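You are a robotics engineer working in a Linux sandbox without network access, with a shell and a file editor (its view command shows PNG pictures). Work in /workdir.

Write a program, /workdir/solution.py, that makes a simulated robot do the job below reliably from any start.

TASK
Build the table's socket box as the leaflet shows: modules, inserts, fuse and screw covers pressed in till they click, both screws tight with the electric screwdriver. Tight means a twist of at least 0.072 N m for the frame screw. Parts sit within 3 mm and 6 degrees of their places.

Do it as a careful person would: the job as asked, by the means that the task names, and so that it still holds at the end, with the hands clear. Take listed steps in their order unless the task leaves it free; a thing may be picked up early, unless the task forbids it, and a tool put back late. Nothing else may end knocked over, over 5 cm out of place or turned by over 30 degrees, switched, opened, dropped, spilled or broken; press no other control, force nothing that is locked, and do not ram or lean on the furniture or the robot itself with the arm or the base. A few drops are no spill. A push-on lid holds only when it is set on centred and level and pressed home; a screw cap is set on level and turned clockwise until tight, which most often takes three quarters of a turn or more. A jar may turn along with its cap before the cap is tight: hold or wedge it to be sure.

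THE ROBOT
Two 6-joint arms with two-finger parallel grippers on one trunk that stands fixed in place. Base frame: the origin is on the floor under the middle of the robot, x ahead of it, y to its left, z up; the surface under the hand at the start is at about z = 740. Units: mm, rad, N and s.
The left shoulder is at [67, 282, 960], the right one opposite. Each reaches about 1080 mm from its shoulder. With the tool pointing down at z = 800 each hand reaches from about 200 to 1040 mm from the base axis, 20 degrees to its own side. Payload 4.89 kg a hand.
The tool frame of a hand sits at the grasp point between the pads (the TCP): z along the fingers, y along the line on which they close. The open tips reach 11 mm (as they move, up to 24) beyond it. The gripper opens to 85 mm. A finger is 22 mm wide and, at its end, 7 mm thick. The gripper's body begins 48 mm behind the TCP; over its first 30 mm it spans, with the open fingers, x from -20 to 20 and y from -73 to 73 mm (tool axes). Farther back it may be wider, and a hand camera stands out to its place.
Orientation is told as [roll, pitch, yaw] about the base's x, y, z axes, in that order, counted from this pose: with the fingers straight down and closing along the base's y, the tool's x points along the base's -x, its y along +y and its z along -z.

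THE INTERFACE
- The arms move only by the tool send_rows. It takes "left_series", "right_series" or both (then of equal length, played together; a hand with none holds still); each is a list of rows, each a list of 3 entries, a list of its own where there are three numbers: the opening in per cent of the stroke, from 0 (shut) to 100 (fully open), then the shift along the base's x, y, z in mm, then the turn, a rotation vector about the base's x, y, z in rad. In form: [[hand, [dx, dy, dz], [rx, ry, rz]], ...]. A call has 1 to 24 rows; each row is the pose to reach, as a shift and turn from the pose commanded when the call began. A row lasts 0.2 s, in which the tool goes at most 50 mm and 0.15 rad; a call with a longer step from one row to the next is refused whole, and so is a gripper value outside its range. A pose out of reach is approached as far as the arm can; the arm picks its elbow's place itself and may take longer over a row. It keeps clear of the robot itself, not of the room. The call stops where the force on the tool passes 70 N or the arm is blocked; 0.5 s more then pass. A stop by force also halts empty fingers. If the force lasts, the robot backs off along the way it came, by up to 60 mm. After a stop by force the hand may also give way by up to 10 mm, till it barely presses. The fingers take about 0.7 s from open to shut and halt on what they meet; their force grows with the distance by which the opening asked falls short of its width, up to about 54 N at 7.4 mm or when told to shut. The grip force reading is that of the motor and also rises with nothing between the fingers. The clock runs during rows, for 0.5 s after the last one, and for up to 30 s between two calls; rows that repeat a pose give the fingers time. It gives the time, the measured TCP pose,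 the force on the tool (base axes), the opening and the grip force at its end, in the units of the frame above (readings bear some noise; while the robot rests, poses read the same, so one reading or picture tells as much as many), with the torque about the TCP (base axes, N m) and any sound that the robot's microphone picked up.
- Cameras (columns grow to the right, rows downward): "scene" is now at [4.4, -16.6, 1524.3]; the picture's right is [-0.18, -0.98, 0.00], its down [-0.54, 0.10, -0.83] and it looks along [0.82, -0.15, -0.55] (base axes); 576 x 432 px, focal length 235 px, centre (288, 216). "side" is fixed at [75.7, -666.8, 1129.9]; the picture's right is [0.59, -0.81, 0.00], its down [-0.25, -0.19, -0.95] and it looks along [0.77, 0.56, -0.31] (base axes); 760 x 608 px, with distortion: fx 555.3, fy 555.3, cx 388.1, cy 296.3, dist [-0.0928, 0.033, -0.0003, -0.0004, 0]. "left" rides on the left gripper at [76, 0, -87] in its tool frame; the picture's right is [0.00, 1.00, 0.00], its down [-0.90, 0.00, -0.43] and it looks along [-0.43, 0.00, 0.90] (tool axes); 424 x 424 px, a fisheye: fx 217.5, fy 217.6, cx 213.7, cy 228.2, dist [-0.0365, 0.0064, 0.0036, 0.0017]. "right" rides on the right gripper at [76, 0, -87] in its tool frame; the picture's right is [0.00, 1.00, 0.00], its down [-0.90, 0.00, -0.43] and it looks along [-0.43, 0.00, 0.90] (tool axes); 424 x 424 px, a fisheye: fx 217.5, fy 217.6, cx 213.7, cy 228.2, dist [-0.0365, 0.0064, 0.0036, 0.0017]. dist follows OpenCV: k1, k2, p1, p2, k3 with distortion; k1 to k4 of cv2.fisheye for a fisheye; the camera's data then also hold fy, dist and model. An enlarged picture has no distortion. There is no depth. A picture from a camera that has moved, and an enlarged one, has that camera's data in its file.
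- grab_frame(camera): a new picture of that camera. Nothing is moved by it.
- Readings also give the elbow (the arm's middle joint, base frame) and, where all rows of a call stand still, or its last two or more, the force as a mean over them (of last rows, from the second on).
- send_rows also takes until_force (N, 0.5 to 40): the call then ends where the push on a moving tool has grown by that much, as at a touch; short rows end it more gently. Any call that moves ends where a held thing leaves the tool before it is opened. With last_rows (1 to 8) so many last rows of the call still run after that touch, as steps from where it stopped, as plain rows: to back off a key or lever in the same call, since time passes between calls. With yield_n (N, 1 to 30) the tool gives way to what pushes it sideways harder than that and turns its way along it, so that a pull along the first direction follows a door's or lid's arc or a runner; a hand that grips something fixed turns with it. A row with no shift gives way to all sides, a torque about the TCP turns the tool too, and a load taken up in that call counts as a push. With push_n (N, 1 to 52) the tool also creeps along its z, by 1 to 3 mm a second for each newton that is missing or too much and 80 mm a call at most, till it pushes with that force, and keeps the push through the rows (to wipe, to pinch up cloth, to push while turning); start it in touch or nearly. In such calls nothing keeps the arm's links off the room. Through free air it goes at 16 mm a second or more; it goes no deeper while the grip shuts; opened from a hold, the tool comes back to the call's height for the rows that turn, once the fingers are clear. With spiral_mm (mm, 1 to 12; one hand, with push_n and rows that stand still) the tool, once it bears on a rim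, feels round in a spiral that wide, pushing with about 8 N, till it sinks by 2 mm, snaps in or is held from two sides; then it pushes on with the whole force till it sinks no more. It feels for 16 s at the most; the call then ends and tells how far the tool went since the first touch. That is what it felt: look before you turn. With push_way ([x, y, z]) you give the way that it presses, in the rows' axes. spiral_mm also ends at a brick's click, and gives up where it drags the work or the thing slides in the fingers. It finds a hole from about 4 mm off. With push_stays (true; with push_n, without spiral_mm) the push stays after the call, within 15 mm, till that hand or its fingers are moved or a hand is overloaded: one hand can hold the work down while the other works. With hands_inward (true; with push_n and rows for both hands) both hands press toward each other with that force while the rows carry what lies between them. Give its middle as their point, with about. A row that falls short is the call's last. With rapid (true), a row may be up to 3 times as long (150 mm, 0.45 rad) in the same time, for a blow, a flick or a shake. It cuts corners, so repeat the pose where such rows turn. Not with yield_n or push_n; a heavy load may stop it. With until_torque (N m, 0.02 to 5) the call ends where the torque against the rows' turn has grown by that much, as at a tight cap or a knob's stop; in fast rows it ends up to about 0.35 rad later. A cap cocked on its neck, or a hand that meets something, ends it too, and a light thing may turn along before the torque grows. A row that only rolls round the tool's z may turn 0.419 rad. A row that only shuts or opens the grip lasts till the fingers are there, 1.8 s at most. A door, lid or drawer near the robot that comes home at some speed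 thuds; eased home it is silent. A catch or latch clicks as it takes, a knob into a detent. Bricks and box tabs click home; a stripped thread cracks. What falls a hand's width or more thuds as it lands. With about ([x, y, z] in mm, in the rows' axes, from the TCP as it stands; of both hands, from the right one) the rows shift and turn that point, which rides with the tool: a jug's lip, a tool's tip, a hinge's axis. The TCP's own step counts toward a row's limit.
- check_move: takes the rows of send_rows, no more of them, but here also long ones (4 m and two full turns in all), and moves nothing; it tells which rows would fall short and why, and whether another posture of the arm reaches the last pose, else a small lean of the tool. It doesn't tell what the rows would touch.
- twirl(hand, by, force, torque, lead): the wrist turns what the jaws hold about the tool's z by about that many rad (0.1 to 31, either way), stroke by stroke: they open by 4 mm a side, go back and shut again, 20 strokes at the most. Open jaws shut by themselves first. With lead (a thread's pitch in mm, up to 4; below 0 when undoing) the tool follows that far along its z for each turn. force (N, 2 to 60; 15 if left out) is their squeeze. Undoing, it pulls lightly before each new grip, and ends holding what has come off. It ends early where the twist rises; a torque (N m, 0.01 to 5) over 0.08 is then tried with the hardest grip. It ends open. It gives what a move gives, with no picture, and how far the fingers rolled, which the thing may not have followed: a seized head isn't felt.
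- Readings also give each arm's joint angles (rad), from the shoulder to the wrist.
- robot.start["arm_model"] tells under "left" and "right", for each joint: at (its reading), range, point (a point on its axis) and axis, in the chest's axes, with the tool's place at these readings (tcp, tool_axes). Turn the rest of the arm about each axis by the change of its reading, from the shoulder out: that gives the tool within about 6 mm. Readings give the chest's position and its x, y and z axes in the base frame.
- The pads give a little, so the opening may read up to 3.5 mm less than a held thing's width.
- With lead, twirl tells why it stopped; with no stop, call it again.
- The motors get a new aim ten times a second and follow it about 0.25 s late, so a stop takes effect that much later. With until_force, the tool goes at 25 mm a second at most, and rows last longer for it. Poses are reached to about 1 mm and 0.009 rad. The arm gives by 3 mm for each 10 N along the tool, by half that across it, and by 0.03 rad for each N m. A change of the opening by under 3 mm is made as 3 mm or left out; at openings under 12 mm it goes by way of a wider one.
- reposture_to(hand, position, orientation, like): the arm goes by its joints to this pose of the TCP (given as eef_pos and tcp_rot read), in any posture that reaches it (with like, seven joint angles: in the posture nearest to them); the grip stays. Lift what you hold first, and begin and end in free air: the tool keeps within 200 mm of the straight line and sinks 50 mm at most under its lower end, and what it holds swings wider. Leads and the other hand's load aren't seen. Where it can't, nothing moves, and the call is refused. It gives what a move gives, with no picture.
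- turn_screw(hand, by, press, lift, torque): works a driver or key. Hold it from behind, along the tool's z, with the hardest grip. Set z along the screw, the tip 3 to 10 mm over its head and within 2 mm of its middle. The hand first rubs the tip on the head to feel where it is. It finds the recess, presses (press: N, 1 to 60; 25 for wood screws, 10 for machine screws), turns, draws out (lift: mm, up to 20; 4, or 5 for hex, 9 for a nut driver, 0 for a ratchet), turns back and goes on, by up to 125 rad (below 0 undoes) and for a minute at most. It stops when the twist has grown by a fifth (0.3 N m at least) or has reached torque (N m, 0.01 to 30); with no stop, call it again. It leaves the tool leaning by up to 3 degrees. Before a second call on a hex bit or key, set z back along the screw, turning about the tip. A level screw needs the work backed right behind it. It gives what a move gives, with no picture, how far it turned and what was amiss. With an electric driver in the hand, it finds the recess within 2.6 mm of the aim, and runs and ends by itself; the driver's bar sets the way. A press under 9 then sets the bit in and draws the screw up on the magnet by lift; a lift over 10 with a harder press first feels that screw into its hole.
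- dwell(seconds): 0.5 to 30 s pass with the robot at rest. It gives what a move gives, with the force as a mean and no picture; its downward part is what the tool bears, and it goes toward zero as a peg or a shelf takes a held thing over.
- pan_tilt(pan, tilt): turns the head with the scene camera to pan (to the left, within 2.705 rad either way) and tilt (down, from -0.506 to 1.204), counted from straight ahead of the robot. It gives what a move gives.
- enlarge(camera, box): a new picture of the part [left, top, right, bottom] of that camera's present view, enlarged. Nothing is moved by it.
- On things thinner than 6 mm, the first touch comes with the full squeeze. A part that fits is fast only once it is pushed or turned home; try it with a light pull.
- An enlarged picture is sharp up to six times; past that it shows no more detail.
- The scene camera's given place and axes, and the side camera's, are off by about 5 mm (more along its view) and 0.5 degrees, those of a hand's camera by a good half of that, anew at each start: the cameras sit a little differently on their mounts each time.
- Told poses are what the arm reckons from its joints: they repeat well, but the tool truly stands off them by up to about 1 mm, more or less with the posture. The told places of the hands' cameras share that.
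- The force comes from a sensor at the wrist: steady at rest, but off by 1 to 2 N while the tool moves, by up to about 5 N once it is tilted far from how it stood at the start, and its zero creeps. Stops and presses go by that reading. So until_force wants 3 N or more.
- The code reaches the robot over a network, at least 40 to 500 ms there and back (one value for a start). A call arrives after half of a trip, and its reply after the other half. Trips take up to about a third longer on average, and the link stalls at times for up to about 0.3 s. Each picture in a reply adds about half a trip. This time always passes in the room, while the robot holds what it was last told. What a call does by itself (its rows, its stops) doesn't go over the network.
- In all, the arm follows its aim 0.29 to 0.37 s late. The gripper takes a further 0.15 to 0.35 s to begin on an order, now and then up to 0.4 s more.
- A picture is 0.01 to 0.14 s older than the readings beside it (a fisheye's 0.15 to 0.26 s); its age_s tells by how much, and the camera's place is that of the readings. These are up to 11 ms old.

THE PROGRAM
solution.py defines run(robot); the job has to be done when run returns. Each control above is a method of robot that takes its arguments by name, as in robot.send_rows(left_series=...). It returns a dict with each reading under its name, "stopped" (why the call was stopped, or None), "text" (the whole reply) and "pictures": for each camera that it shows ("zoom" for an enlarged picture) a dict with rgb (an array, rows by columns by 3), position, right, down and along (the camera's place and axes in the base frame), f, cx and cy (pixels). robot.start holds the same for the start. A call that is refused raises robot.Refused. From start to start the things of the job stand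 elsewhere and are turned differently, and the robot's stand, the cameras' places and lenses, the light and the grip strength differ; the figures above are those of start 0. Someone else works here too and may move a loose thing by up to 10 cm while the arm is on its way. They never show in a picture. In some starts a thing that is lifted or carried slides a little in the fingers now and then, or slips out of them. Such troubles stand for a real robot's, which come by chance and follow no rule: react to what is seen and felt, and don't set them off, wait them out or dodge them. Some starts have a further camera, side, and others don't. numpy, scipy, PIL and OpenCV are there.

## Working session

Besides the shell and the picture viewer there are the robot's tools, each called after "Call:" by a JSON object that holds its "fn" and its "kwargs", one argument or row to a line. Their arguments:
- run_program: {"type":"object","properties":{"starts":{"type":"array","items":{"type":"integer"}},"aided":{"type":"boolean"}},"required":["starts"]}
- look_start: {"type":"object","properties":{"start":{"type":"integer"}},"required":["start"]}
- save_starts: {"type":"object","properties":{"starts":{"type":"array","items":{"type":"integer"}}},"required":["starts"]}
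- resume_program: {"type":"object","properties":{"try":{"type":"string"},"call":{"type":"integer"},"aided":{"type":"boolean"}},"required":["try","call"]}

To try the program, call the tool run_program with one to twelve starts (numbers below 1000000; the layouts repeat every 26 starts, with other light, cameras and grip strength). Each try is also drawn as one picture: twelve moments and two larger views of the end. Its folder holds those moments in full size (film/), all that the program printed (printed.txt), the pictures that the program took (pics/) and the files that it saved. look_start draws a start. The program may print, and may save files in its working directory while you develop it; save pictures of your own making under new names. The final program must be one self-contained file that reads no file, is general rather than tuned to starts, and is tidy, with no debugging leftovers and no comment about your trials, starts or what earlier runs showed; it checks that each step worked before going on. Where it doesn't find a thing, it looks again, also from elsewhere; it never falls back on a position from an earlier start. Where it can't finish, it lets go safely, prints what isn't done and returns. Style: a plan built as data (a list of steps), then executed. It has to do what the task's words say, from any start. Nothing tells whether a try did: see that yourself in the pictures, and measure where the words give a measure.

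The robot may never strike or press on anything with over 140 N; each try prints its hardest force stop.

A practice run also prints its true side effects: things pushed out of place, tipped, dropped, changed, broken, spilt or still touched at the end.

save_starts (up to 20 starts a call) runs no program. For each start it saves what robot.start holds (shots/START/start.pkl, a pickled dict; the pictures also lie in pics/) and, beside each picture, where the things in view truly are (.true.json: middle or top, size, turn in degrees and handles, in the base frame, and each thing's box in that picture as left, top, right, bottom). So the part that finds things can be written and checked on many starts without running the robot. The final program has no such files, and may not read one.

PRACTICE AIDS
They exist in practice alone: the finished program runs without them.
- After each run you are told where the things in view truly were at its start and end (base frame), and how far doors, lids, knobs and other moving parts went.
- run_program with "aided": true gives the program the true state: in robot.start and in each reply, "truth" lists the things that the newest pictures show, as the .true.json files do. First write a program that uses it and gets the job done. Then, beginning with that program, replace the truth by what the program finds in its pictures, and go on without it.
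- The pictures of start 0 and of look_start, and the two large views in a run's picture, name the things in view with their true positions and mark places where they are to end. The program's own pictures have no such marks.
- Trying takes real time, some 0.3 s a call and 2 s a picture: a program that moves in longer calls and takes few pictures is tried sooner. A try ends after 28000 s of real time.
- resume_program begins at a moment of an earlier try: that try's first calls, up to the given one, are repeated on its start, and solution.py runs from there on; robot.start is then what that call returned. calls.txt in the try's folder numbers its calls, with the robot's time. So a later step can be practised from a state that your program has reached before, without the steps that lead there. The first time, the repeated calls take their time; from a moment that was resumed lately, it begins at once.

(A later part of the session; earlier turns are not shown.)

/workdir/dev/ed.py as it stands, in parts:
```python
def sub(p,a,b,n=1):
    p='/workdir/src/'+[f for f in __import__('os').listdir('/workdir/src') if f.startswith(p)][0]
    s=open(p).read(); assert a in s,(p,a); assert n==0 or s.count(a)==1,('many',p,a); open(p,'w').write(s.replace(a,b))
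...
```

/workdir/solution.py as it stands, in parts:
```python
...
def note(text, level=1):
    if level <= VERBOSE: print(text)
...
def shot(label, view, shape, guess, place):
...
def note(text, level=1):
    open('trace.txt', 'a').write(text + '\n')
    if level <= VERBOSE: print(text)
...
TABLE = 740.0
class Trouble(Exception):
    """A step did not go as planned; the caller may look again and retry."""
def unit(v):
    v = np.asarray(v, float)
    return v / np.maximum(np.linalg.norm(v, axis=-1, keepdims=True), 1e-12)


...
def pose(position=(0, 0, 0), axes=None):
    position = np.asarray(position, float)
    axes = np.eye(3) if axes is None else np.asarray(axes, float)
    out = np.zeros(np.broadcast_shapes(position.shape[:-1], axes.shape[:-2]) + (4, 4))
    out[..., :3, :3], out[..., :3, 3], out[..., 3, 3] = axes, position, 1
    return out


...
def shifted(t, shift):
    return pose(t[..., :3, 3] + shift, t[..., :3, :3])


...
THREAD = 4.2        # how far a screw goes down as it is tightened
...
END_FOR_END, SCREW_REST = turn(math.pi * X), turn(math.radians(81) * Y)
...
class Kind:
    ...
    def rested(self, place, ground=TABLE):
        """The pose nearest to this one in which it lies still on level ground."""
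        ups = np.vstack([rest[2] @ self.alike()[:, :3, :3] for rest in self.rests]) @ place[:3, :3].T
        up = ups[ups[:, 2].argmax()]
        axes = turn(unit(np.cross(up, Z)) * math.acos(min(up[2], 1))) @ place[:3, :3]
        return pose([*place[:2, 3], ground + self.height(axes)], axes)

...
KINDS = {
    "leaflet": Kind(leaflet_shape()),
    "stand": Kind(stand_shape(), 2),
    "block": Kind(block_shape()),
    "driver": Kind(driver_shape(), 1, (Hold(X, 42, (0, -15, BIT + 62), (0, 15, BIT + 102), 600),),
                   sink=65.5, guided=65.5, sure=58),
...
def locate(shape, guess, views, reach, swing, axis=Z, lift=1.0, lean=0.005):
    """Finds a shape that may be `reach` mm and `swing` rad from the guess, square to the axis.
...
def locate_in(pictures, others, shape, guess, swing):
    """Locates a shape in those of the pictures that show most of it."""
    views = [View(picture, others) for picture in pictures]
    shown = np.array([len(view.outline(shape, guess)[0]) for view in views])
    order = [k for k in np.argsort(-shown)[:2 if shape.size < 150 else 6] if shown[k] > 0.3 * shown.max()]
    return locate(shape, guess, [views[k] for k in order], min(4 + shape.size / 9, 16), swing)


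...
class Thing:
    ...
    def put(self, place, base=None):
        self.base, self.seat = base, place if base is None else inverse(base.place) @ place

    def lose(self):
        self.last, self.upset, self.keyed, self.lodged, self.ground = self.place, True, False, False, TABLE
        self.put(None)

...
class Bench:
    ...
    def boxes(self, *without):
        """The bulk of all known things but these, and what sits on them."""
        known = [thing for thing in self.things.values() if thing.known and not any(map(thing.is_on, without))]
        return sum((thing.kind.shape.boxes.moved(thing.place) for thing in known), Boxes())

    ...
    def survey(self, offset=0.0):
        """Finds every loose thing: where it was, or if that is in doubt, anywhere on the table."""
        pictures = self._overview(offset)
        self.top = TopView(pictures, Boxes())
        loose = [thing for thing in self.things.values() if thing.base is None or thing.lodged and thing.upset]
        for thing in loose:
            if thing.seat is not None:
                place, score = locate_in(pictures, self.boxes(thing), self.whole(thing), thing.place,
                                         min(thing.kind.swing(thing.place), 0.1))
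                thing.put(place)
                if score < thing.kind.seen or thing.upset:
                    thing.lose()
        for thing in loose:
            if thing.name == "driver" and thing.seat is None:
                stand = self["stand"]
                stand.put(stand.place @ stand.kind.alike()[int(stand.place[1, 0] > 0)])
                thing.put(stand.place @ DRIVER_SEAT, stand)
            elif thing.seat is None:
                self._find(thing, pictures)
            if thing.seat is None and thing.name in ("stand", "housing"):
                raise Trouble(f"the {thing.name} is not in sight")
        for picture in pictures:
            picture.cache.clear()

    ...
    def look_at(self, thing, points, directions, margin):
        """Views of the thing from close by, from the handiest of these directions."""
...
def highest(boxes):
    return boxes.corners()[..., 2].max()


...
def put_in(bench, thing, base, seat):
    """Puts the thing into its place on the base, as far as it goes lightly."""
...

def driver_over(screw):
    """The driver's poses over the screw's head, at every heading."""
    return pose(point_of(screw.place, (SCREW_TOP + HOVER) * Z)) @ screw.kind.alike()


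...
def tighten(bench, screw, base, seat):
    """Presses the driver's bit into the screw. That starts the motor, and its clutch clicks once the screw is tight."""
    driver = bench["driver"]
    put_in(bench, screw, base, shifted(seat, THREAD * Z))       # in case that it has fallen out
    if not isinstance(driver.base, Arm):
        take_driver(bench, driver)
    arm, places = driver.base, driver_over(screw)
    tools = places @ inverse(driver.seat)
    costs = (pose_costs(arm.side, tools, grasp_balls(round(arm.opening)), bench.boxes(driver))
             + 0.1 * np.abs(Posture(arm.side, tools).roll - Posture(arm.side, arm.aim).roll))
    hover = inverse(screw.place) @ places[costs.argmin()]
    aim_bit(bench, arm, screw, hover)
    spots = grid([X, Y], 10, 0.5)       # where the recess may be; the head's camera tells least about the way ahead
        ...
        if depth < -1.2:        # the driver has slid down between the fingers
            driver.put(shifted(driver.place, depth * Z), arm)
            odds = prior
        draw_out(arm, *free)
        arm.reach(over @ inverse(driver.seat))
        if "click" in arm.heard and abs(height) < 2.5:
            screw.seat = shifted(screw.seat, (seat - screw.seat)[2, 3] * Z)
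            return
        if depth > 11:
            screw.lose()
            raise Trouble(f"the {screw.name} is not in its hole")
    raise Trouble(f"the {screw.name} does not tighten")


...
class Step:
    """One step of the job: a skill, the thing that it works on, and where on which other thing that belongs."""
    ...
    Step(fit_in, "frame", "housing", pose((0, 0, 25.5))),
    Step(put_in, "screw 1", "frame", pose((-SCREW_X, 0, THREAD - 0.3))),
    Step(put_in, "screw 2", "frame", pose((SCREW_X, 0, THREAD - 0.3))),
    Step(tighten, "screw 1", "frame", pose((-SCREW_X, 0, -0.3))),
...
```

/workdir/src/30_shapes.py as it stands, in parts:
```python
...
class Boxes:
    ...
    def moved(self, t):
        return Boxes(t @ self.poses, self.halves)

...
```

```bash
cd /workdir; cat src/35_parts.py | sed -n 1,298p
```

```text
# ----------------------------------------------------------------------------
# The parts. Each stands in its own frame as it does in the finished box:
# x to the right as seen from the FRONT label, z up, the origin in its middle
# ----------------------------------------------------------------------------

BAYS = 49.0 * (np.arange(6) - 2.5)
SCREW_X, POCKET_X, FUSE_X, SLOT_X = 155.0, 10.5, 11.0, 173.5
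SCREW_TOP = 9.5     # how high the top of a screw's head is over its middle
THREAD = 4.2        # how far a screw goes down as it is tightened
RECESS = 2.8        # how deep the driver's bit goes into its head
CATCH = 3.55        # a loose insert stands higher than this over its own pocket, and lower over another
# For each insert, a point on the outline of the print on its top
DECALS = {"blue": (3.7, 4.4), "yellow": (3.7, 4.4), "purple": (2.2, 3.0), "green": (2.7, 2.7)}
LEFT_INSERTS = {"grey carrier": "blue insert", "beige carrier": "purple insert"}


def housing_shape():
    end = np.array([(179, -28), (179, -10.5), (173.5, -10.5), (173.5, -15.5), (164.5, -15.5),
                    (164.5, 15.5), (173.5, 15.5), (173.5, 10.5), (179, 10.5), (179, 28)])
    outline = np.vstack([end, -end])
    shape = Shape(2.0).solid((-179, -28, -20), (179, 28, -12))
    for a, b, normal in shape.sides(outline, 20):
        shape.edge(a, b, Z, normal, inset=0.3)
    shape.walls(rectangle(179, 28), -20, 20, None).face(outline, 20, "aluminium")
    for x in BAYS:
        shape.mark(rectangle(23, 23, x), 20, "aluminium", hole=True)
    for x in BAYS[1:] - 24.5:
        shape.solid((x - 1.5, -28, -20), (x + 1.5, 28, 20))
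    for sign in (-1, 1):
        shape.mark(circle(2.7, sign * SCREW_X), 20, hole=True)
        shape.solid((-179, sign * 23, -20), (179, sign * 28, 20))
        shape.solid((sign * 145.5, -28, -20), (sign * 179, 28, 20))
    for x in (-139, -145, -133, -87, -81, -75):
        shape.tell((x, -28, 2.5), -Y, "label").tell((-x, 28, 2.5), Y, "not label")
    return shape


def frame_shape():
    shape = Shape(2.0).prism(rectangle(179, 28), -5.5, 5.5, "black", 0.6)
    window = rectangle(146.5, 23.4)
    shape.mark(window, 5.5, hole=True).rim(window, -5.5, -1, -1)
    for sign in (-1, 1):
        shape.mark(circle(3.25, sign * SCREW_X), 5.5, hole=True)
        shape.solid((-179, sign * 23.4, -5.5), (179, sign * 28, 5.5))
        shape.solid((sign * 146.5, -28, -5.5), (sign * 179, 28, 5.5))
        for x in np.linspace(-140, 140, 40):
            shape.spot((x, sign * 25.6, 5.5), Z, "black")
    return shape


def module_shape(colour):
    shape, top, foot = Shape(2.0), rectangle(22.5, 22.5), rectangle(22.2, 22.2)
    shape.rim(top, 22, rounding=0.3).face(top, 22, colour).walls(top, -6.5, 22, colour, 0.3)
    shape.rim(foot, -22, -1, 1, 1.8).face(foot, -22, colour, -1).walls(foot, -22, -6.5, colour, 1.8)
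    return shape.solid((-22.2, -22.2, -22), (22.2, 22.2, 6)).solid((-22.5, -22.5, -6.5), (22.5, 22.5, 22))


def switch_shape():
    shape = module_shape("black").mark(rectangle(7, 13, -10.3), 25, "red")
    for x, y in rectangle(4, 9, -10.3):
        shape.tell((x, y, 25), Z, "red").tell((-x, y, 22), Z, "not red")
    return shape.mark(circle(6.5, FUSE_X), 22, hole=True).solid((-17.3, -13, 22), (-3.3, 13, 25))


def mains_shape():
    shape = module_shape("white").mark(circle(19.5), 22, "white", hole=True)
    shape.boxes = Boxes.between((-22.2, -22.2, -22), (22.2, 22.2, 6.5))
    for angle in np.arange(4) * math.pi / 2:
        shape.solid((19.5, -22.5, -6.5), (22.5, 22.5, 22), turn(angle * Z))
        shape.solid((19.5, -8, 6.5), (23.5, 8, 22), turn((angle + math.pi / 4) * Z))
        shape.tell(9.5 * heading(angle) + 6.5 * Z, Z, "white" if angle % math.pi else "hole")
    for x, y in circle(19.5)[1::3]:
        shape.tell((x, y, 22), Z, "edge")
    return shape


def charger_shape():
    shape = module_shape("teal")
    for y in (-7.7, 7.7):
        shape.mark(rectangle(8, 3, 0, y), 22, "not teal").tell((y, 0, 22), Z, "teal")
        for x in (-4, 0, 4):
            shape.tell((x, y, 22), Z, "not teal")
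    return shape


def carrier_shape(colour):
    shape = module_shape(colour)
    for x in (-POCKET_X, POCKET_X):
        shape.mark(rectangle(7.95, 8.95, x), 22, "hole", hole=True)
        for point in ((x, 8.95, 22), (x, -8.95, 22), (1.757 * x, 4, 22), (1.757 * x, -4, 22)):
            shape.tell(point, Z, "edge")
    return shape


def tee_shape(colour):
    half = np.array([(-8.5, -15), (-0.5, -15), (-0.5, -10), (8.5, -10)])
    shape = Shape(1.2).prism(np.vstack([half, half[::-1] * (1, -1)]), -13, 13, colour, 1.0)
    return shape.solid((-8.5, -15, -13), (-0.5, 15, 13)).solid((-0.5, -10, -13), (8.5, 10, 13))


def inlet_shape():
    shape = tee_shape("black")
    for z in (2.4, 3.4, 4.4):
        shape.tell((8.5, 0, z), X, "edge").tell((8.5, 0, -z), X, "not edge")
    return shape


def insert_shape(colour):
    shape = Shape(1.2).block(7.5, 8.5, -13, 13, colour, 1.3).blank(rectangle(6, 7), 13)
    for (x, y), corner in zip(rectangle(*DECALS[colour]), rectangle(5.5, 6.3)):
        shape.tell((x, y, 13), Z, "edge").tell((x, y, -13), -Z, "not edge").spot((*corner, 13), Z, colour)
    return shape


def fuse_shape():
    shape = Shape(1.2).turned([(2.7, -12), (4.7, -12), (6, -10.2), (6, 13), (5, 14), (0, 14)], "orange")
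    shape.turned([(0, -14), (1.7, -14), (2.7, -13), (2.7, -12)], "steel")
    for x, y in rectangle(0.8, 0.8):
        shape.tell((x, y, 14), Z, "orange").tell((x, y, -14), -Z, "not orange")
    return shape


def screw_shape():
    profile = [(0, -10), (1.6, -10), (2.4, -9), (2.4, 5.8), (4.5, 5.8), (4.5, 8.5), (3.5, 9.5), (0, 9.5)]
    return Shape(0.8).turned(profile, "steel")


def cover_shape():
    shape = Shape(0.8).turned([(5.2, -5), (8, -5), (8, 3.5), (4.8, 4.9), (0, 5.5)], "white")
    for x, y in circle(5)[::3]:
        shape.tell((x, y, 4.8), Z, "not edge").tell((x, y, -5), -Z, "edge")
    return shape.rim(circle(5.2), -5, -1, -1)


def finger_shape():
    """The two pads of the open gripper, in the tool frame."""
    shape, tip = Shape(1.0), tip_length(STROKE)
    for sign in (-1, 1):
        inner, strip, outer = (sign * (STROKE / 2 + y) for y in (0.44, 2.03, 7.1))
        root = tip - 37.03
        shape.edge((-PAD_HALF, inner, root), (-PAD_HALF, inner, tip - 7), -X, -sign * Y)
        for y in (strip, outer):
            shape.edge((PAD_HALF, y, root), (PAD_HALF, y, tip - 7), X, X)
        shape.edge((PAD_HALF, strip, root), (PAD_HALF, outer, root), X, X, inset=0.5)
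        shape.edge((PAD_HALF, inner, tip), (PAD_HALF, outer, tip), X, Z, 4.03, crease=0, inset=0.8)
    return shape


def leaflet_shape():
    """The lower part of the leaning leaflet; x runs along its foot."""
    back = turn(-0.44 * X)
    sheet = Shape(8.0).edge((-210, 0, 0), (210, 0, 0), -Y, -Y)
    for x in (-210, 210):
        sheet.edge((x, 0, 0), (x, 0, 100), -Y, -Y)
    for x, z in itertools.product(np.linspace(-200, 200, 25), (6, 20, 35)):
        sheet.spot((x, 0, z), -Y, "white")
    shape = Shape(8.0).add(sheet, pose(axes=back)).solid((-212, 0, 29), (212, 60, 297), back)
    return shape.solid((-212, 2, 0), (212, 200, 4)).solid((-212, 12, 0), (212, 200, 25))


def block_shape():
    shape = Shape(3.0).block(57, 17.5, -7.5, 7.5, "wood")
    for x, radius in ((-41.3, 2.7), (0, 2.7), (41.3, 6.3)):
        shape.mark(circle(radius, x), 7.5, hole=True)
    return shape


def stand_shape():
    return Shape(3.0).block(52.5, 35, -35, 35, "wood", 0.3).mark(circle(5.3), 35, hole=True)


BIT = 112.5      # how far the tip of the driver's bit lies under its body


def driver_shape():
    """The electric screwdriver, from the tip of its bit; the red end of its bar points along -y."""
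    shape = Shape(2.0).block(20.9, 20.9, BIT, BIT + 108, "orange", 5.7)
    shape.turned([(3, BIT - 25), (6.3, BIT - 25), (14.4, BIT - 16.5), (14.4, BIT)], "black")
    shape.turned([(3, 7.5), (3, BIT - 25)], "steel").solid((-0.5, -0.5, 0), (0.5, 0.5, 7.5))
    return shape.add(Shape(1.5).block(4, 10, BIT - 13.7, BIT - 5.3, "red", 0.6), pose([0, -21, 0]))


@dataclass
class Hold:
    """Two faces to grip: how far apart, where (a box between them), and how much of them (mm2)."""
    closing: np.ndarray
    width: float
    low: tuple
    high: tuple
    area: float
    cost: float = 0.0


UPRIGHT, ON_ITS_BACK, ON_ITS_SIDE = np.eye(3), turn(math.pi / 2 * Y), turn(math.pi / 2 * X)
END_FOR_END, SCREW_REST = turn(math.pi * X), turn(math.radians(81) * Y)
ANY_SIDE = (UPRIGHT, ON_ITS_BACK, ON_ITS_SIDE, END_FOR_END, ON_ITS_BACK.T, ON_ITS_SIDE.T)


@dataclass(eq=False)
class Kind:
    """One kind of part."""
    shape: Shape
    symmetry: int = 1           # how many turns about its z leave it the same; 0 if it is round
    holds: tuple = ()
    rests: tuple = (UPRIGHT,)   # the ways in which it may lie: first the usual one, then the steadiest
    sink: float = 0.0           # how far it goes down from the rim of its place till it is home
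    guided: float = 0.0         # how far of that the fingers must take it
    sure: float = 0.0           # and how far it must have gone, for it to be in and not on the rim
    springs: bool = False       # whether it may spring off if it is let go before it has clicked
    tops: tuple = ()            # the points at which it is pressed home
    pressing: float = 0.0       # the opening of the fingers that press it
    clicks: bool = True
    seen: float = 0.5           # the least score of a picture that shows it
    told: float = 0.45          # the least match of its tells when it is the right way round

    def height(self, axes):
        """How high its origin is above the table when it rests with these axes."""
        edges = self.shape.edges
        rounded = edges[:, :3] @ axes[2] - edges[:, 12] * np.linalg.norm(np.cross(edges[:, 3:6], axes[2]), axis=1)
        return -min(rounded.min(), (self.shape.boxes.corners() @ axes[2]).min())

    def rested(self, place, ground=TABLE):
        """The pose nearest to this one in which it lies still on level ground."""
        ups = np.vstack([rest[2] @ self.alike()[:, :3, :3] for rest in self.rests]) @ place[:3, :3].T
        up = ups[ups[:, 2].argmax()]
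        axes = turn(unit(np.cross(up, Z)) * math.acos(min(up[2], 1))) @ place[:3, :3]
        return pose([*place[:2, 3], ground + self.height(axes)], axes)

    def laid(self, place, rests, ground):
        """Poses in which it lies at this spot, in these ways; the first is nearest to the one given."""
        place, middle = self.rested(place, ground), point_of(place, self.shape.middle)
        others = [self.rested(pose(middle - rest @ self.shape.middle, rest), ground) for rest in rests
                  if (self.alike()[:, :3, :3] @ rest[2] @ place[2, :3]).max() < 0.98]
        return [place, *others]

    def swing(self, place):
        """By how much its heading may have been mistaken."""
        if self.symmetry == 0 and abs(place[2, 2]) > 0.9:
            return 0.0
        return math.pi if self.shape.size < 150 else 16 / self.shape.size

    def alike(self):
        """The turns that leave it the same."""
        count = self.symmetry or 24
        return pose(axes=turn(np.arange(count)[:, None] * math.tau / count * Z))


def module(shape, symmetry=2, top=22.0, pressing=0.0):
    holds = (Hold(Y, 45, (-22, 0, -6), (22, 0, 22), 280), Hold(X, 45, (0, -22, -6), (0, 22, 22), 280),
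             Hold(Y, 44, (-20, 0, -20), (20, 0, 6), 280, 0.2), Hold(X, 44, (0, -20, -20), (0, 20, 6), 280, 0.2))
    return Kind(shape, symmetry, holds, ANY_SIDE[:8 - 2 * symmetry],
                sink=32, guided=16, sure=9, tops=(top * Z,), pressing=pressing)


def tee(shape):
    holds = (Hold(X, 17, (0, -9, -12), (0, 9, 12), 170), Hold(Y, 30, (-8, 0, -12), (-1, 0, 12), 80, 0.1),
             Hold(Y, 20, (1, 0, -12), (8, 0, 12), 80, 0.2), Hold(Z, 26, (-8, -9, 0), (8, 9, 0), 170, 0.1))
    rests = (UPRIGHT, ON_ITS_BACK.T, ON_ITS_BACK, ON_ITS_SIDE, ON_ITS_SIDE @ turn(-0.507 * Z))
    if shape.tells:     # without them, it is the same either way up
        rests += tuple(rest @ END_FOR_END for rest in (UPRIGHT, *rests[3:]))
    return Kind(shape, 1, holds, rests, sink=26, guided=10, sure=8, tops=(13 * Z,), clicks=False)


def insert(colour):
    holds = (Hold(Y, 17, (-7, 0, -12), (7, 0, 12), 130), Hold(X, 15, (0, -8, -12), (0, 8, 12), 140),
             Hold(Z, 26, (-7, -8, 0), (7, 8, 0), 150))
    return Kind(insert_shape(colour), 2, holds, (ON_ITS_BACK, UPRIGHT, ON_ITS_SIDE, END_FOR_END),
                sink=23, guided=9, sure=7.5, tops=(13 * Z,), told=0.12)


KINDS = {
    "leaflet": Kind(leaflet_shape()),
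    "stand": Kind(stand_shape(), 2),
    "block": Kind(block_shape()),
    "driver": Kind(driver_shape(), 1, (Hold(X, 42, (0, -15, BIT + 62), (0, 15, BIT + 102), 600),),
                   sink=65.5, guided=65.5, sure=58),
    "housing": Kind(housing_shape(), 1,
                    (Hold(Y, 56, (-11, 0, -18), (11, 0, 20), 550), Hold(X, 3, (0, -12, -5), (0, 12, 20), 300, 0.5))),
    "frame": Kind(frame_shape(), 2, (Hold(Y, 56, (44, 0, -5), (66, 0, 5), 200),
                                     *(Hold(Y, 4.6, (44, y, -5), (66, y, 5), 200) for y in (-25.7, 25.7))),
                  sink=12, guided=12, sure=9, tops=((-168, 0, 5.5), (168, 0, 5.5)), clicks=False),
    "switch": module(switch_shape(), 1, pressing=32),
    "mains": module(mains_shape(), top=6.5),
    "charger": module(charger_shape()),
    "grey carrier": module(carrier_shape("grey")),
    "beige carrier": module(carrier_shape("beige")),
    "inlet": tee(inlet_shape()),
    "grommet": tee(tee_shape("red")),
    "fuse": Kind(fuse_shape(), 0, (Hold(Y, 12, (0, 0, -10), (0, 0, 13), 11),), (ON_ITS_BACK, END_FOR_END),
                 sink=22, guided=8, sure=4.8, tops=(14 * Z,)),
    "cover": Kind(cover_shape(), 0, (Hold(Y, 16, (-1, 0, -4), (1, 0, 3), 18),), (UPRIGHT, ON_ITS_BACK, END_FOR_END),
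                  sink=3.7, guided=3.7, sure=0.7, springs=True, tops=(5.5 * Z,), told=0),
    "screw": Kind(screw_shape(), 0, (Hold(Y, 9, (-1.5, 0, 5.5), (1.5, 0, 8.5), 16),), (SCREW_REST, END_FOR_END),
                  sink=11.6, guided=4, sure=3, seen=0.4),
    **{f"{colour} insert": insert(colour) for colour in DECALS},
}
```

```bash
cd /workdir; cat src/60_grasp.py; cat src/05_dev.py
```

```text
# ----------------------------------------------------------------------------
# Choosing grasps. A part that can't be taken straight to its place is set down
# on the way, turned over or within the other arm's reach, and is taken anew
# ----------------------------------------------------------------------------

SPARE = 8.0         # how much wider than a part the fingers open to take it or to let it go
FALL = 6.0          # how high over the table a part may be let go, where the fingers can't bring it lower
REGRASP_COST, FITTING_CARE = 1.2, 2.0


@dataclass
class Grasps:
    """Many grasps of one part: the tool's poses in the part's frame, the widths, and how poor each is."""
    tools: np.ndarray
    widths: np.ndarray
    costs: np.ndarray

    def __getitem__(self, which):
        return Grasps(self.tools[which], self.widths[which], self.costs[which])


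@lru_cache(None)
def grasp_balls(width):
    return np.vstack([hand_balls(width + SPARE), hand_balls(width)[:28]])


def clear_of(shape, rows):
    """Those grasps, each a row of tool pose, width and cost, in which the open hand stays clear of the shape."""
    grasps = Grasps(*map(np.array, zip(*rows)))
    room = [(shape.boxes.distance(apply(tool, balls[:, :3])) - balls[:, 3]).min()
            for tool, balls in zip(grasps.tools, (hand_balls(width + SPARE) for width in grasps.widths))]
    return grasps[np.array(room) > 1.5]


@lru_cache(None)
def grasps_of(kind):
    """All grasps of a part. A long one that is held near an end is best held with the camera over that end."""
    rows = []
    for hold in kind.holds:
        face = np.array(list(itertools.product(*(np.arange(a, b + 0.5) for a, b in zip(hold.low, hold.high)))))
        middle, square = face.mean(0), np.cross(hold.closing, X if hold.closing[1] else Y)
        for sign, angle in itertools.product((1, -1), np.radians(np.arange(0, 360, 15))):
            axes = tool_axes(sign * hold.closing, turn(angle * hold.closing) @ square)
            across, _, along = ((face - middle) @ axes).T
            tips = along.min() + np.arange(3, 36, 0.5)
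            for aside in (0, -3.5, 3.5, -7, 7):
                beyond = np.hypot(np.maximum(np.abs(across - aside) - 7, 0), np.maximum(along - tips[:, None] + 4, 0))
                shares = (beyond < 3.6).sum(1) / hold.area
                for share in (share for share in (0.65, 0.82, 1.0) if share <= shares.max()):
                    reach = tips[np.argmax(shares >= share)] - tip_length(hold.width)
                    rows.append((pose(middle + axes @ (aside, 0, reach), axes), hold.width,
                                 hold.cost + 2 * (1 - share) ** 2 + 0.01 * abs(aside) + (axes[0, 0] * middle[0] < -20)))
    return clear_of(kind.shape, rows)


def pinches_of(thing):
    """Rough grasps of a part as it lies: from any side, the fingers shut on whatever sticks out at its middle.

    A long part is pinched anywhere along one of its bars.
    """
    shape, rows = thing.kind.shape, []
    bars = [(point_of(box, x * X), Boxes(box, half)) for box, half in zip(shape.boxes.poses, shape.boxes.halves)
            for x in range(-100, 101, 25) if half[0] > 100]
    ways = thing.place[:3, :3].T @ laid_along(thing, [UPRIGHT], [0])[0] @ leanings()
    for (centre, bulk), axes in itertools.product(bars or [(shape.middle, shape.boxes)], ways):
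        across = (bulk.corners() - centre) @ axes[:, 1]
        width, middle = 2 * math.ceil(np.ptp(across) / 2), (across.min() + across.max()) / 2
        rows += [(pose(centre + axes @ (aside, middle, depth - tip_length(width)), axes), width,
                  0.02 * (width + abs(centre[0])) + 0.05 * abs(aside) + 1.5 / depth)
                 for aside in (0, -4, 4, -8, 8) for depth in (2, 5, 9) if width <= STROKE - SPARE]
    return clear_of(shape, rows)


def pose_costs(side, tools, balls, boxes, care=1.0):
    """How awkward each tool pose is: leaning, far off, near other things; infinite if it won't do."""
    costs, lean = np.full(tools.shape[:-2], np.inf), np.arccos(-tools[..., 2, 2].clip(-1, 1))
    fair = (lean < 1.1) & (np.abs(tools[..., 2, 1]) < 0.2)
    fair[fair] = Posture(side, shifted(tools[fair], 35 * Z)).ok
    room = clearance(side, tools[fair], balls, boxes.grown(1.0))
    posture = Posture(side, shifted(tools[fair], 35 * Z))
    limits = (np.maximum(posture.stretch - MAX_STRETCH + 10, 0) / 5
              + np.maximum(np.abs(posture.roll) - MAX_ROLL + 0.15, 0) * 12)
    glance = np.maximum(0.75 - tools[fair][:, 2, :3] @ (0.6, 0, -0.8), 0)
    costs[fair] = np.where(room > 0.4, care * (0.5 * lean[fair] ** 2 + 2 * glance ** 2) + 0.6 / (room.clip(0, 15) + 1)
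                           + 0.3 * (np.maximum(posture.stretch - 770, 0) / 38) ** 2 + limits
                           + 0.02 * np.abs(posture.roll) + 2 * np.abs(tools[fair][:, 2, 1]), np.inf)
    return costs


def grasp_costs(side, places, grasps, boxes, care=1.0):
    """The cost of each grasp (last index) on a part at each of the places."""
    costs = np.empty(places.shape[:-2] + grasps.widths.shape)
    for width in np.unique(grasps.widths):
        which = grasps.widths == width
        tools = places[..., None, :, :] @ grasps.tools[which]
        costs[..., which] = pose_costs(side, tools, grasp_balls(width), boxes, care)
    return costs


@dataclass
class Move:
    """One arm takes a part from the source to the target, which is its goal or a stop on the way."""
    side: str
    grasp: Grasps
    source: np.ndarray
    target: np.ndarray
    arrives: bool
    cost: float
    rough: bool = False     # whether the part may turn in the fingers as they shut


def laid_along(thing, rests, yaws):
    """The axes of the thing in these ways of lying, turned by these angles from its heading."""
    way = thing.place[:3, int(abs(thing.place[2, 0]) > 0.7)]
    return [turn((math.atan2(way[1], way[0]) + yaw) * Z) @ rest for rest in rests for yaw in yaws]


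def free_places(top, kind, ways, boxes):
    """Where a thing can lie on the table with these axes, and how much room it has there."""
    ground = top.floor_plan()
    room = np.minimum(boxes.distance(ground), top.inland(ground))
    spots = ground[55:240:8, 160:600:8].reshape(-1, 3)
    places = np.array([pose(spots + (kind.height(axes) - 5) * Z, axes) for axes in ways])
    corners = kind.shape.boxes.corners().reshape(-1, 3)
    bulk = Boxes.between(corners.min(0), corners.max(0)).points(24)
    under = (apply(places, bulk)[..., :2] - top.ORIGIN) / top.CELL
    return places, look_up(room[None], 0, under[..., ::-1]).min(-1)


def better_rests(thing):
    """The ways in which the thing may be set down, so that it is no farther from upright than now."""
    rests = thing.kind.rests[:3]
    return [rest for rest in rests if rest is rests[0] or rest[2, 2] > max(thing.place[2, 2] - 0.8, -0.5)]


def stretch_for(thing, places):
    """How far an arm has to stretch for the farthest part of the thing, at each of these places."""
    points = np.abs(apply(places, thing.kind.shape.boxes.points(40))[..., :2])
    return np.linalg.norm(points - np.abs(ARM_BASE[:2]), axis=-1).max(-1, initial=0)


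def remoteness(thing, places):
    """The cost of leaving the thing at each of these places: the farther out, the fewer grasps get at it."""
    return np.maximum(stretch_for(thing, places) - 850, 0) / 60


def exposure(bench, places):
    """The cost of handling a part at each of these places: near the table's edge, it may fall off."""
    return 0.5 * (1 - bench.top.inland(places[..., :3, 3]) / BOUNCE).clip(0, 1)


def stops_on_the_way(bench, thing, *other_rests):
    """Poses in which the part may be set down: the roomiest in each square of the table."""
    ways = laid_along(thing, [*better_rests(thing), *other_rests], np.arange(12) * math.tau / 12)
    places, room = free_places(bench.top, thing.kind, ways, bench.boxes(thing))
    squares = (places[0, :, :2, 3] // (90, 110)) @ (100, 1)
    stops = []
    for square, (turned, free) in itertools.product(set(squares), zip(places, room)):
        free = np.where(squares == square, free, 0)
        stops += [turned[free.argmax()]] if free.max() > 12 else []
    return np.reshape(stops, (-1, 4, 4))


def nearest_stop(bench, arm, rank=0):
    """Where the arm can set down what it holds with the least effort; with a rank, the next best places."""
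    thing = arm.held
    stops = (stops_on_the_way(bench, thing)[:, None] @ thing.kind.alike()).reshape(-1, 4, 4)
    tools = stops @ inverse(thing.seat)
    costs = (pose_costs(arm.side, shifted(tools, 3 * Z), grasp_balls(round(arm.opening)), bench.boxes(thing))
             + np.linalg.norm(tools[:, :3, 3] - arm.tool[:3, 3], axis=1) / 1000 + remoteness(thing, stops)
             + exposure(bench, stops))
    for _ in range(rank if costs.size else 0):
        costs += 2 * (np.linalg.norm((stops - stops[costs.argmin()])[:, :2, 3], axis=1) < 90)
    if not np.isfinite(costs.min(initial=np.inf)):
        raise Trouble(f"there is no place to set the {thing.name} down")
    return stops[costs.argmin()]


def best_of_each(costs, grasps):
    """The best grasp from each of the best directions."""
    order = [k for k in np.argsort(costs) if np.isfinite(costs[k])]
    _, first = np.unique(grasps.tools[order, :3, :3].round(2).reshape(-1, 9) + 0.0, axis=0, return_index=True)
    return np.array(order, int)[np.sort(first)[:14]]


def repeats(thing, tools):
    """The cost of going for the thing once more in a way that has been tried."""
    return sum(0.6 * (np.abs(tools - tool)[..., :3, :].max(-2) < (0.2, 0.2, 0.2, 40)).all(-1) for tool in thing.tried)


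def plan_move(bench, thing, goal, fall=0.0, halt=False):
    """The first of the moves that bring the thing to its goal, or None.

    At a stop on the way, the thing may be let go `fall` mm over the table. With `halt`, it must make a stop.
    """
    kind, boxes, grasps = thing.kind, bench.boxes(thing), grasps_of(thing.kind)
    sources, goals = thing.place @ thing.alike(), goal @ thing.alike()
    taking = np.array([grasp_costs(side, sources, grasps, boxes) + grasps.costs for side in SIDES])
    taking += repeats(thing, sources[:, None] @ grasps.tools)
    giving = np.array([grasp_costs(side, goals, grasps, boxes, FITTING_CARE) + grasps.costs for side in SIDES])
    direct = giving.min(1)
    onward = direct.copy()      # for each arm and grasp, the cost from having the part in hand to the end
    if halt or (taking.min(1) + direct).min() > REGRASP_COST + 0.5:
        stops, lifts = stops_on_the_way(bench, thing), sorted({0, fall})
        bare = np.array([[pose([700, -400, TABLE + kind.height(rest) + lift], turn(yaw * Z) @ rest)
                          for yaw in (0, 1.6, 3.1, 4.7)] for rest in better_rests(thing) for lift in lifts])
        lying = grasp_costs("right", bare, grasps, Boxes()).min(1) + grasps.costs
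        stages = [taking.min((0, 1)), *lying, direct.min(0)]
        few = np.unique(np.concatenate([best_of_each(a + b, grasps) for a, b in itertools.combinations(stages, 2)]))
        costs = np.array([[grasp_costs(side, shifted(stops, lift * Z), grasps[few], boxes.grown(2)) + grasps.costs[few]
                           for side in SIDES] for lift in lifts])
        stops, resuming, halting = shifted(stops, fall * Z), costs[0], costs[-1]
        detour = sum(np.linalg.norm(stops[:, :3, 3] - end[:3, 3], axis=1) for end in (thing.place, goal)) / 3000
        detour += exposure(bench, stops)
        for _ in range(3 if halting.size else 0):
            from_stop = (resuming + onward[:, None, few]).min((0, 2)) + detour + REGRASP_COST
            by_stop = halting + from_stop[:, None]
            onward[:, few] = np.minimum(direct[:, few], by_stop.min(1))
        if halt and halting.size:
            onward[:], onward[:, few] = np.inf, by_stop.min(1)
    total = taking.min(1) + onward
    if not np.isfinite(total.min()):
        return None
    arm, k = np.unravel_index(total.argmin(), total.shape)
    arrives = onward[arm, k] == direct[arm, k]
    target = goals[giving[arm, :, k].argmin()] if arrives else stops[by_stop[arm, :, few.searchsorted(k)].argmin()]
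    return Move(list(SIDES)[arm], grasps[k], sources[taking[arm, :, k].argmin()], target, arrives, total.min())


def plan_tow(bench, thing):
    """A move that takes a small or a lodged thing out into the open in a rough pinch, or None."""
    if not thing.lodged and (thing.kind.shape.size > 100 or thing.base):
        return None
    pinches, boxes, moves = pinches_of(thing), bench.boxes(thing), []
    stops = shifted(stops_on_the_way(bench, thing, thing.place[:3, :3]), FALL * Z)
    leaving = (remoteness(thing, stops) + 2 - boxes.distance(stops[:, :3, 3]) / 35
               - 0.4 * stops[:, 2, :3] @ thing.kind.rests[0][2]
               + np.linalg.norm(stops[:, :3, 3] - thing.place[:3, 3], axis=1) / 1000)
    for side in SIDES:
        taking = grasp_costs(side, thing.place, pinches, boxes) + pinches.costs
        taking += repeats(thing, thing.place @ pinches.tools)
        few = best_of_each(taking, pinches)
        costs = taking[few] + grasp_costs(side, stops, pinches[few], boxes.grown(5)) + leaving[:, None]
        if np.isfinite(costs.min(initial=np.inf)):
            stop, k = np.unravel_index(costs.argmin(), costs.shape)
            moves.append(Move(side, pinches[few[k]], thing.place, stops[stop], False, costs.min(), rough=True))
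    return min(moves, key=lambda move: move.cost, default=None)
VERBOSE = 1
DEBUG = []
def note(text, level=1):
    if level <= VERBOSE: print(text)
def describe(m):
    def lean(t): return round(math.degrees(math.acos(min(1,-t[2,2])))*(1 if t[2,0]>=0 else -1))
    return f"{m.side[0]} w{m.grasp.widths:.0f} {lean(m.source@m.grasp.tools)}>{lean(m.target@m.grasp.tools)} c{m.cost:.1f}"+("" if m.arrives else f" via {m.target[:2,3].round(0)} z{m.target[2,2]:.0f}")
SHOTS = []
def shot(label, view, shape, guess, place):
    import pickle
    p = view.picture
    im = cv2.resize((255 * (p.rgb / 255.) ** 0.75).astype('u1'), None, fx=1.5, fy=1.5, interpolation=cv2.INTER_CUBIC)
    pts, ac, w = view.outline(shape, place)
    for q, ww in zip(p.project(pts), w):
        cv2.circle(im, tuple(np.round(((q + .5) * 1.5 - .5) * 8).astype(int)), 7, (255, 255, 0) if ww > 0.5 else (0, 255, 255), -1, cv2.LINE_AA, 3)
    im = np.ascontiguousarray(im[::-1, ::-1]); n = len(SHOTS); SHOTS.append(label)
    cv2.putText(im, f'{n} {label}', (4, 22), 0, 0.75, (0, 255, 255), 2)
    cv2.imwrite(f'd{n:03d}.jpg', im[:, :, ::-1], [cv2.IMWRITE_JPEG_QUALITY, 85])
    pickle.dump(dict(label=label, picture=dict(rgb=p.rgb, place=p.place, f=p.f, centre=p.centre, tool=p.tool, opening=p.opening, table=p.table),
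                     blockers=(view.blockers.poses, view.blockers.halves), edges=shape.edges.astype('f4'), spots=shape.spots.astype('f4'), colours=shape.colours,
                     boxes=(shape.boxes.poses, shape.boxes.halves), guess=guess, place=place), open(f'd{n:03d}.pkl', 'wb'))
    return n
def note(text, level=1):
    open('trace.txt', 'a').write(text + '\n')
    if level <= VERBOSE: print(text)
def trace(arm, goal, rows, options):
    note(f"      {arm.side[0]} n{len(rows)} d{np.round(rows[-1][1], 1)} at {arm.tool[:3, 3].round(1)} err {(arm.tool - goal)[:3, 3].round(2)} {(1000 * turn_vector(arm.tool[:3, :3] @ goal[:3, :3].T)).round(0)} F{arm.force.round(0)} w{arm.opening} {options or ''} {arm.stopped or ''} {[l for l in arm.text.splitlines() if l.startswith('heard')] or ''}", 9)
class Counting:
    def __init__(s, robot, n=0): s._r, s.n, s.start, s.Refused, s.last = robot, n, robot.start, robot.Refused, robot.start
    def __getattr__(s, name):
        f = getattr(s._r, name)
        def g(**k):
            r = f(**k); s.n += 1; s.last = r
            for t in r.get('truth') or []: TRUTH[t['name'] + str(t.get('id', ''))] = t
            return r
        return g
TRUTH = {}
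def checkpoint(b, label):
    import pickle
    n = b.arms['left'].robot.n
    st = dict(things={k: (None if t.base is None else getattr(t.base, 'name', None) or t.base.side, t.seat) for k, t in b.things.items()},
              arms={s: {k: (v.name if k == 'held' and v else v) for k, v in a.__dict__.items() if k != 'robot'} for s, a in b.arms.items()},
              on_table=b.top.on_table, n=n, head=dict(b.head.whole.__dict__), flags={k: {f: v for f, v in t.__dict__.items() if f not in ('kind', 'base', 'seat')} for k, t in b.things.items()})
    pickle.dump(st, open(f'ck{n}.pkl', 'wb')); note(f'ck {n} {label}', 2)
def restore(robot, run, n):
    import pickle, glob
    st = pickle.load(open(glob.glob(f"/workdir/runs/{run}/ck{n}.pkl")[-1], 'rb'))
    robot = Counting(robot, n)
    b = Bench.__new__(Bench); b.things = {k: Thing(k) for k in THINGS}; b.arms = {}
    for s, d in st['arms'].items():
        a = b.arms[s] = Arm.__new__(Arm); a.__dict__.update(d); a.robot = robot; a.heard = ''; a.torque = getattr(a, 'torque', np.zeros(3)); a.held = a.held and b.things[a.held]
    for k, (base, seat) in st['things'].items():
        b[k].base, b[k].seat = base and (b.things.get(base) or b.arms[base]), seat
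    for k, f in st.get('flags', {}).items(): b[k].__dict__.update(f)
    import re
    lay = int(re.search(r'start(\d+)', run).group(1))
    b.head = Head.__new__(Head); b.head.robot = robot
    if 'head' in st: b.head.whole = st['head']
    else:
        lens = pickle.load(open(f'/workdir/shots/{lay}/start.pkl', 'rb'))['pictures']['scene']
        b.head.whole = Picture(np.asarray(lens["rgb"]), camera_place(lens), lens["f"], np.array([lens["cx"], lens["cy"]]))
    if isinstance(b.head.whole, dict): b.head.whole = Picture(**b.head.whole)
    b.top = TopView.__new__(TopView); b.top.on_table = st['on_table']
    return b
def true_of(arm, thing, place):
    ts = arm.robot.last.get('truth') or []
    ts = [t for t in ts if 'centre' in t]
    if not ts: return ''
    t = min(ts, key=lambda t: np.linalg.norm(np.array(t['centre']) - place[:3, 3]))
    d = np.array(t['centre']) - place[:3, 3]
    return f"true-est {d.round(1)} tilt {t.get('tilt')}/{np.degrees(np.arccos(np.clip(place[2, 2], -1, 1))):.0f}" if np.linalg.norm(d) < 25 else ''
```

```bash
cd /workdir; cat > /tmp/e.py <<'EOF'
exec(open('/workdir/dev/ed.py').read())
sub('70', '''def driver_over(screw):''', '''def fit_screw(bench, screw, base, seat):
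    """Drops a screw into its hole and looks at it there. One that has tumbled onto the frame is put in anew."""
    kind, missed = screw.kind, screw.base is base and screw.upset
    for _ in range(3):
        put_in(bench, screw, base, seat)
        ground, views = highest(base.kind.shape.boxes.moved(base.place)), []
        fallen = kind.rested(pose(screw.place[:3, 3], SCREW_REST), ground)
        for side in (0, 1, -1):
            views += bench.look_at(screw, [screw.place[:3, 3]], [unit(Z + side * base.place[:3, 1])], 25)
            _, standing = locate(kind.shape, screw.place, views, 2, 0)
            place, lying = locate(kind.shape, fallen, views, 18, math.pi)
            note(f"  #{shot(f'screw {standing:.2f} {lying:.2f}', views[-1], kind.shape, fallen, place if lying > standing else screw.place)} screw stands {standing:.2f} lies {lying:.2f} {(place - fallen)[:3, 3].round(1)}")
            if standing > lying + 0.1:
                break
        if lying > max(standing, kind.seen) + 0.1:
            screw.put(place)
            screw.ground, screw.upset, missed = ground, True, False
        elif missed:
            screw.lose()
            break
        else:
            screw.upset = False
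            return
    raise Trouble(f"the {screw.name} is not in its hole")


def driver_over(screw):''')
sub('70', '''    put_in(bench, screw, base, shifted(seat, THREAD * Z))       # in case that it has fallen out
''', '''    if screw.upset or screw.base is not base:
        fit_screw(bench, screw, base, shifted(seat, THREAD * Z))
''')
sub('70', '''        if depth > 11:
            screw.lose()
            raise Trouble(f"the {screw.name} is not in its hole")
''', '''        if depth > 11:
            screw.upset = True
            raise Trouble(f"the bit does not meet the {screw.name}")
''')
sub('80', 'Step(put_in, "screw 1"', 'Step(fit_screw, "screw 1"')
sub('80', 'Step(put_in, "screw 2"', 'Step(fit_screw, "screw 2"')
EOF
python3 /tmp/e.py; grep -n "size" src/30_shapes.py; ls runs | tail -4; cat runs/100_start132/printed.txt | head -20; ls runs/100_start132; tail -8 runs/100_start132/solution.py 2>/dev/null; cat /tmp/res.py
```

```text
104:    def size(self):
097_start131
098_start132
099_start132
100_start132
down -0.5 [ 801.6 -224.6  818.2] [-1.6 -0.8  1.3] [([816.0, -215.0, 796.0], -127.0, 1)] est [ 816.4 -215.1  795.3] False
tilt 0.07581207454322175
down -1.0 [ 800.7 -224.5  822.9] [-1.8 -1.4  2.1] [([815.0, -214.0, 801.0], -127.0, 1)] est [ 815.5 -215.1  799.9] True
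tilt 0.1386270864274016
down -1.5 [ 799.7 -224.4  822.8] [-1.6 -0.6  2.1] [([814.0, -214.0, 801.0], -127.0, 1)] est [ 814.5 -215.   799.8] True
tilt 0.14737952624822953
down -2.2 [ 799.6 -224.2  823. ] [-2.3 -1.3  1.7] [([814.0, -214.0, 801.0], -127.0, 1)] est [ 814.3 -214.8  800.1] True
tilt 0.15161134597886727
open [ 799.6 -224.7  828.2] [-1.9 -1.3  1.1] [([824.0, -217.0, 794.0], -64.0, 76)] est [ 814.1 -215.2  806.2] False
up [ 799.4 -224.7  852.9] [-1.3 -0.7  0.7] [([824.0, -217.0, 794.0], -64.0, 76)] est [ 814.1 -215.2  806.2] False
calls.txt
d000.jpg
d000.pkl
d001.jpg
d001.pkl
d002.jpg
d002.pkl
d003.jpg
d003.pkl
film
film.png
pics
printed.txt
solution.py
trace.txt
    pics=look(f'down {off}')
    try: see_held(b,a,pics); print('tilt',np.degrees(np.arccos(s.place[2,2])))
    except Trouble as t: print(t)
    if trn(a,'frame screw',p)[0][2]>8: break
    a.reach(shifted(top,off*X))
a.held=None; s.put(s.place); a.grip(a.opening+8); look('open')
a.rise(24); look('up')
'''

RUN,CK='086_start132',622
FIX='''
a,s=set132(b); sh=s.kind.shape; p=s.place[:3,3]; top=a.aim.copy()
def look(what):
    pics=[a.photo(p-5*Z,32)]; print(what,a.tool[:3,3].round(1),a.force,trn(a,'frame screw',p),'est',s.place[:3,3].round(1),bool(a.stopped)); return pics
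for off in (-0.5,-1.0,-1.5,-2.2):
    a.reach(shifted(top,off*X)); a.feel(10.5)
    pics=look(f'down {off}')
    try: see_held(b,a,pics); print('tilt',np.degrees(np.arccos(s.place[2,2])))
    except Trouble as t: print(t)
    if trn(a,'frame screw',p)[0][2]>8: break
    a.reach(shifted(top,off*X))
a.held=None; s.put(s.place); a.grip(a.opening+8); look('open')
a.rise(24); look('up')
'''
```

```bash
cd /workdir; sed -n 100,110p src/30_shapes.py; cat > /tmp/e.py <<'EOF'
exec(open('/workdir/dev/ed.py').read())
sub('55', '''            if thing.seat is not None:
                place, score = locate_in(''', '''            speck = thing.kind is KINDS["screw"] and thing.ground > TABLE       # only a close look tells it from the box
            if thing.seat is not None and not speck:
                place, score = locate_in(''')
EOF
python3 /tmp/e.py
sh dev/res.sh dev/r5.py 086_start132 622 "VERBOSE=2; FIX='''
a,s=set132(b); p=s.place[:3,3]; top=a.aim.copy()
a.reach(shifted(top,-2.2*X)); a.feel(10.5)
a.held=None; a.grip(a.opening+8); a.rise(24); a.photo(p-5*Z,32); print(trn(a,'frame screw',p))
s.base=b['frame']; s.seat=PLAN[15].seat; s.upset=False
for st in PLAN[15:17]: print(st, carry_out(b,st), trn(b.looking,'frame screw',b[st.thing].place[:3,3]))
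'''"; python3 -c "
exec(open('/workdir/solution.py').read())
print({k:round(v.shape.size) for k,v in KINDS.items()})"
```

```text
    def middle(self):
        return (self.edges[:, :3].min(0) + self.edges[:, :3].max(0)) / 2

    @property
    def size(self):
        return np.linalg.norm(np.ptp(self.edges[:, :3], axis=0))

    def edge(self, a, b, first, second, rounding=0.0, crease=None, inset=0.0):
        a, b, first, second = (np.asarray(v, float) for v in (a, b, first, second))
        length, way = np.linalg.norm(b - a) - 2 * inset, unit(b - a)
        count = np.clip(round(length / self.spacing), 1, 32)        # long edges must not outweigh the others
{'leaflet': 431, 'stand': 143, 'block': 120, 'driver': 213, 'housing': 364, 'frame': 361, 'switch': 77, 'mains': 76, 'charger': 76, 'grey carrier': 76, 'beige carrier': 76, 'inlet': 40, 'grommet': 40, 'fuse': 33, 'cover': 25, 'screw': 23, 'blue insert': 30, 'yellow insert': 30, 'purple insert': 30, 'green insert': 30}
```

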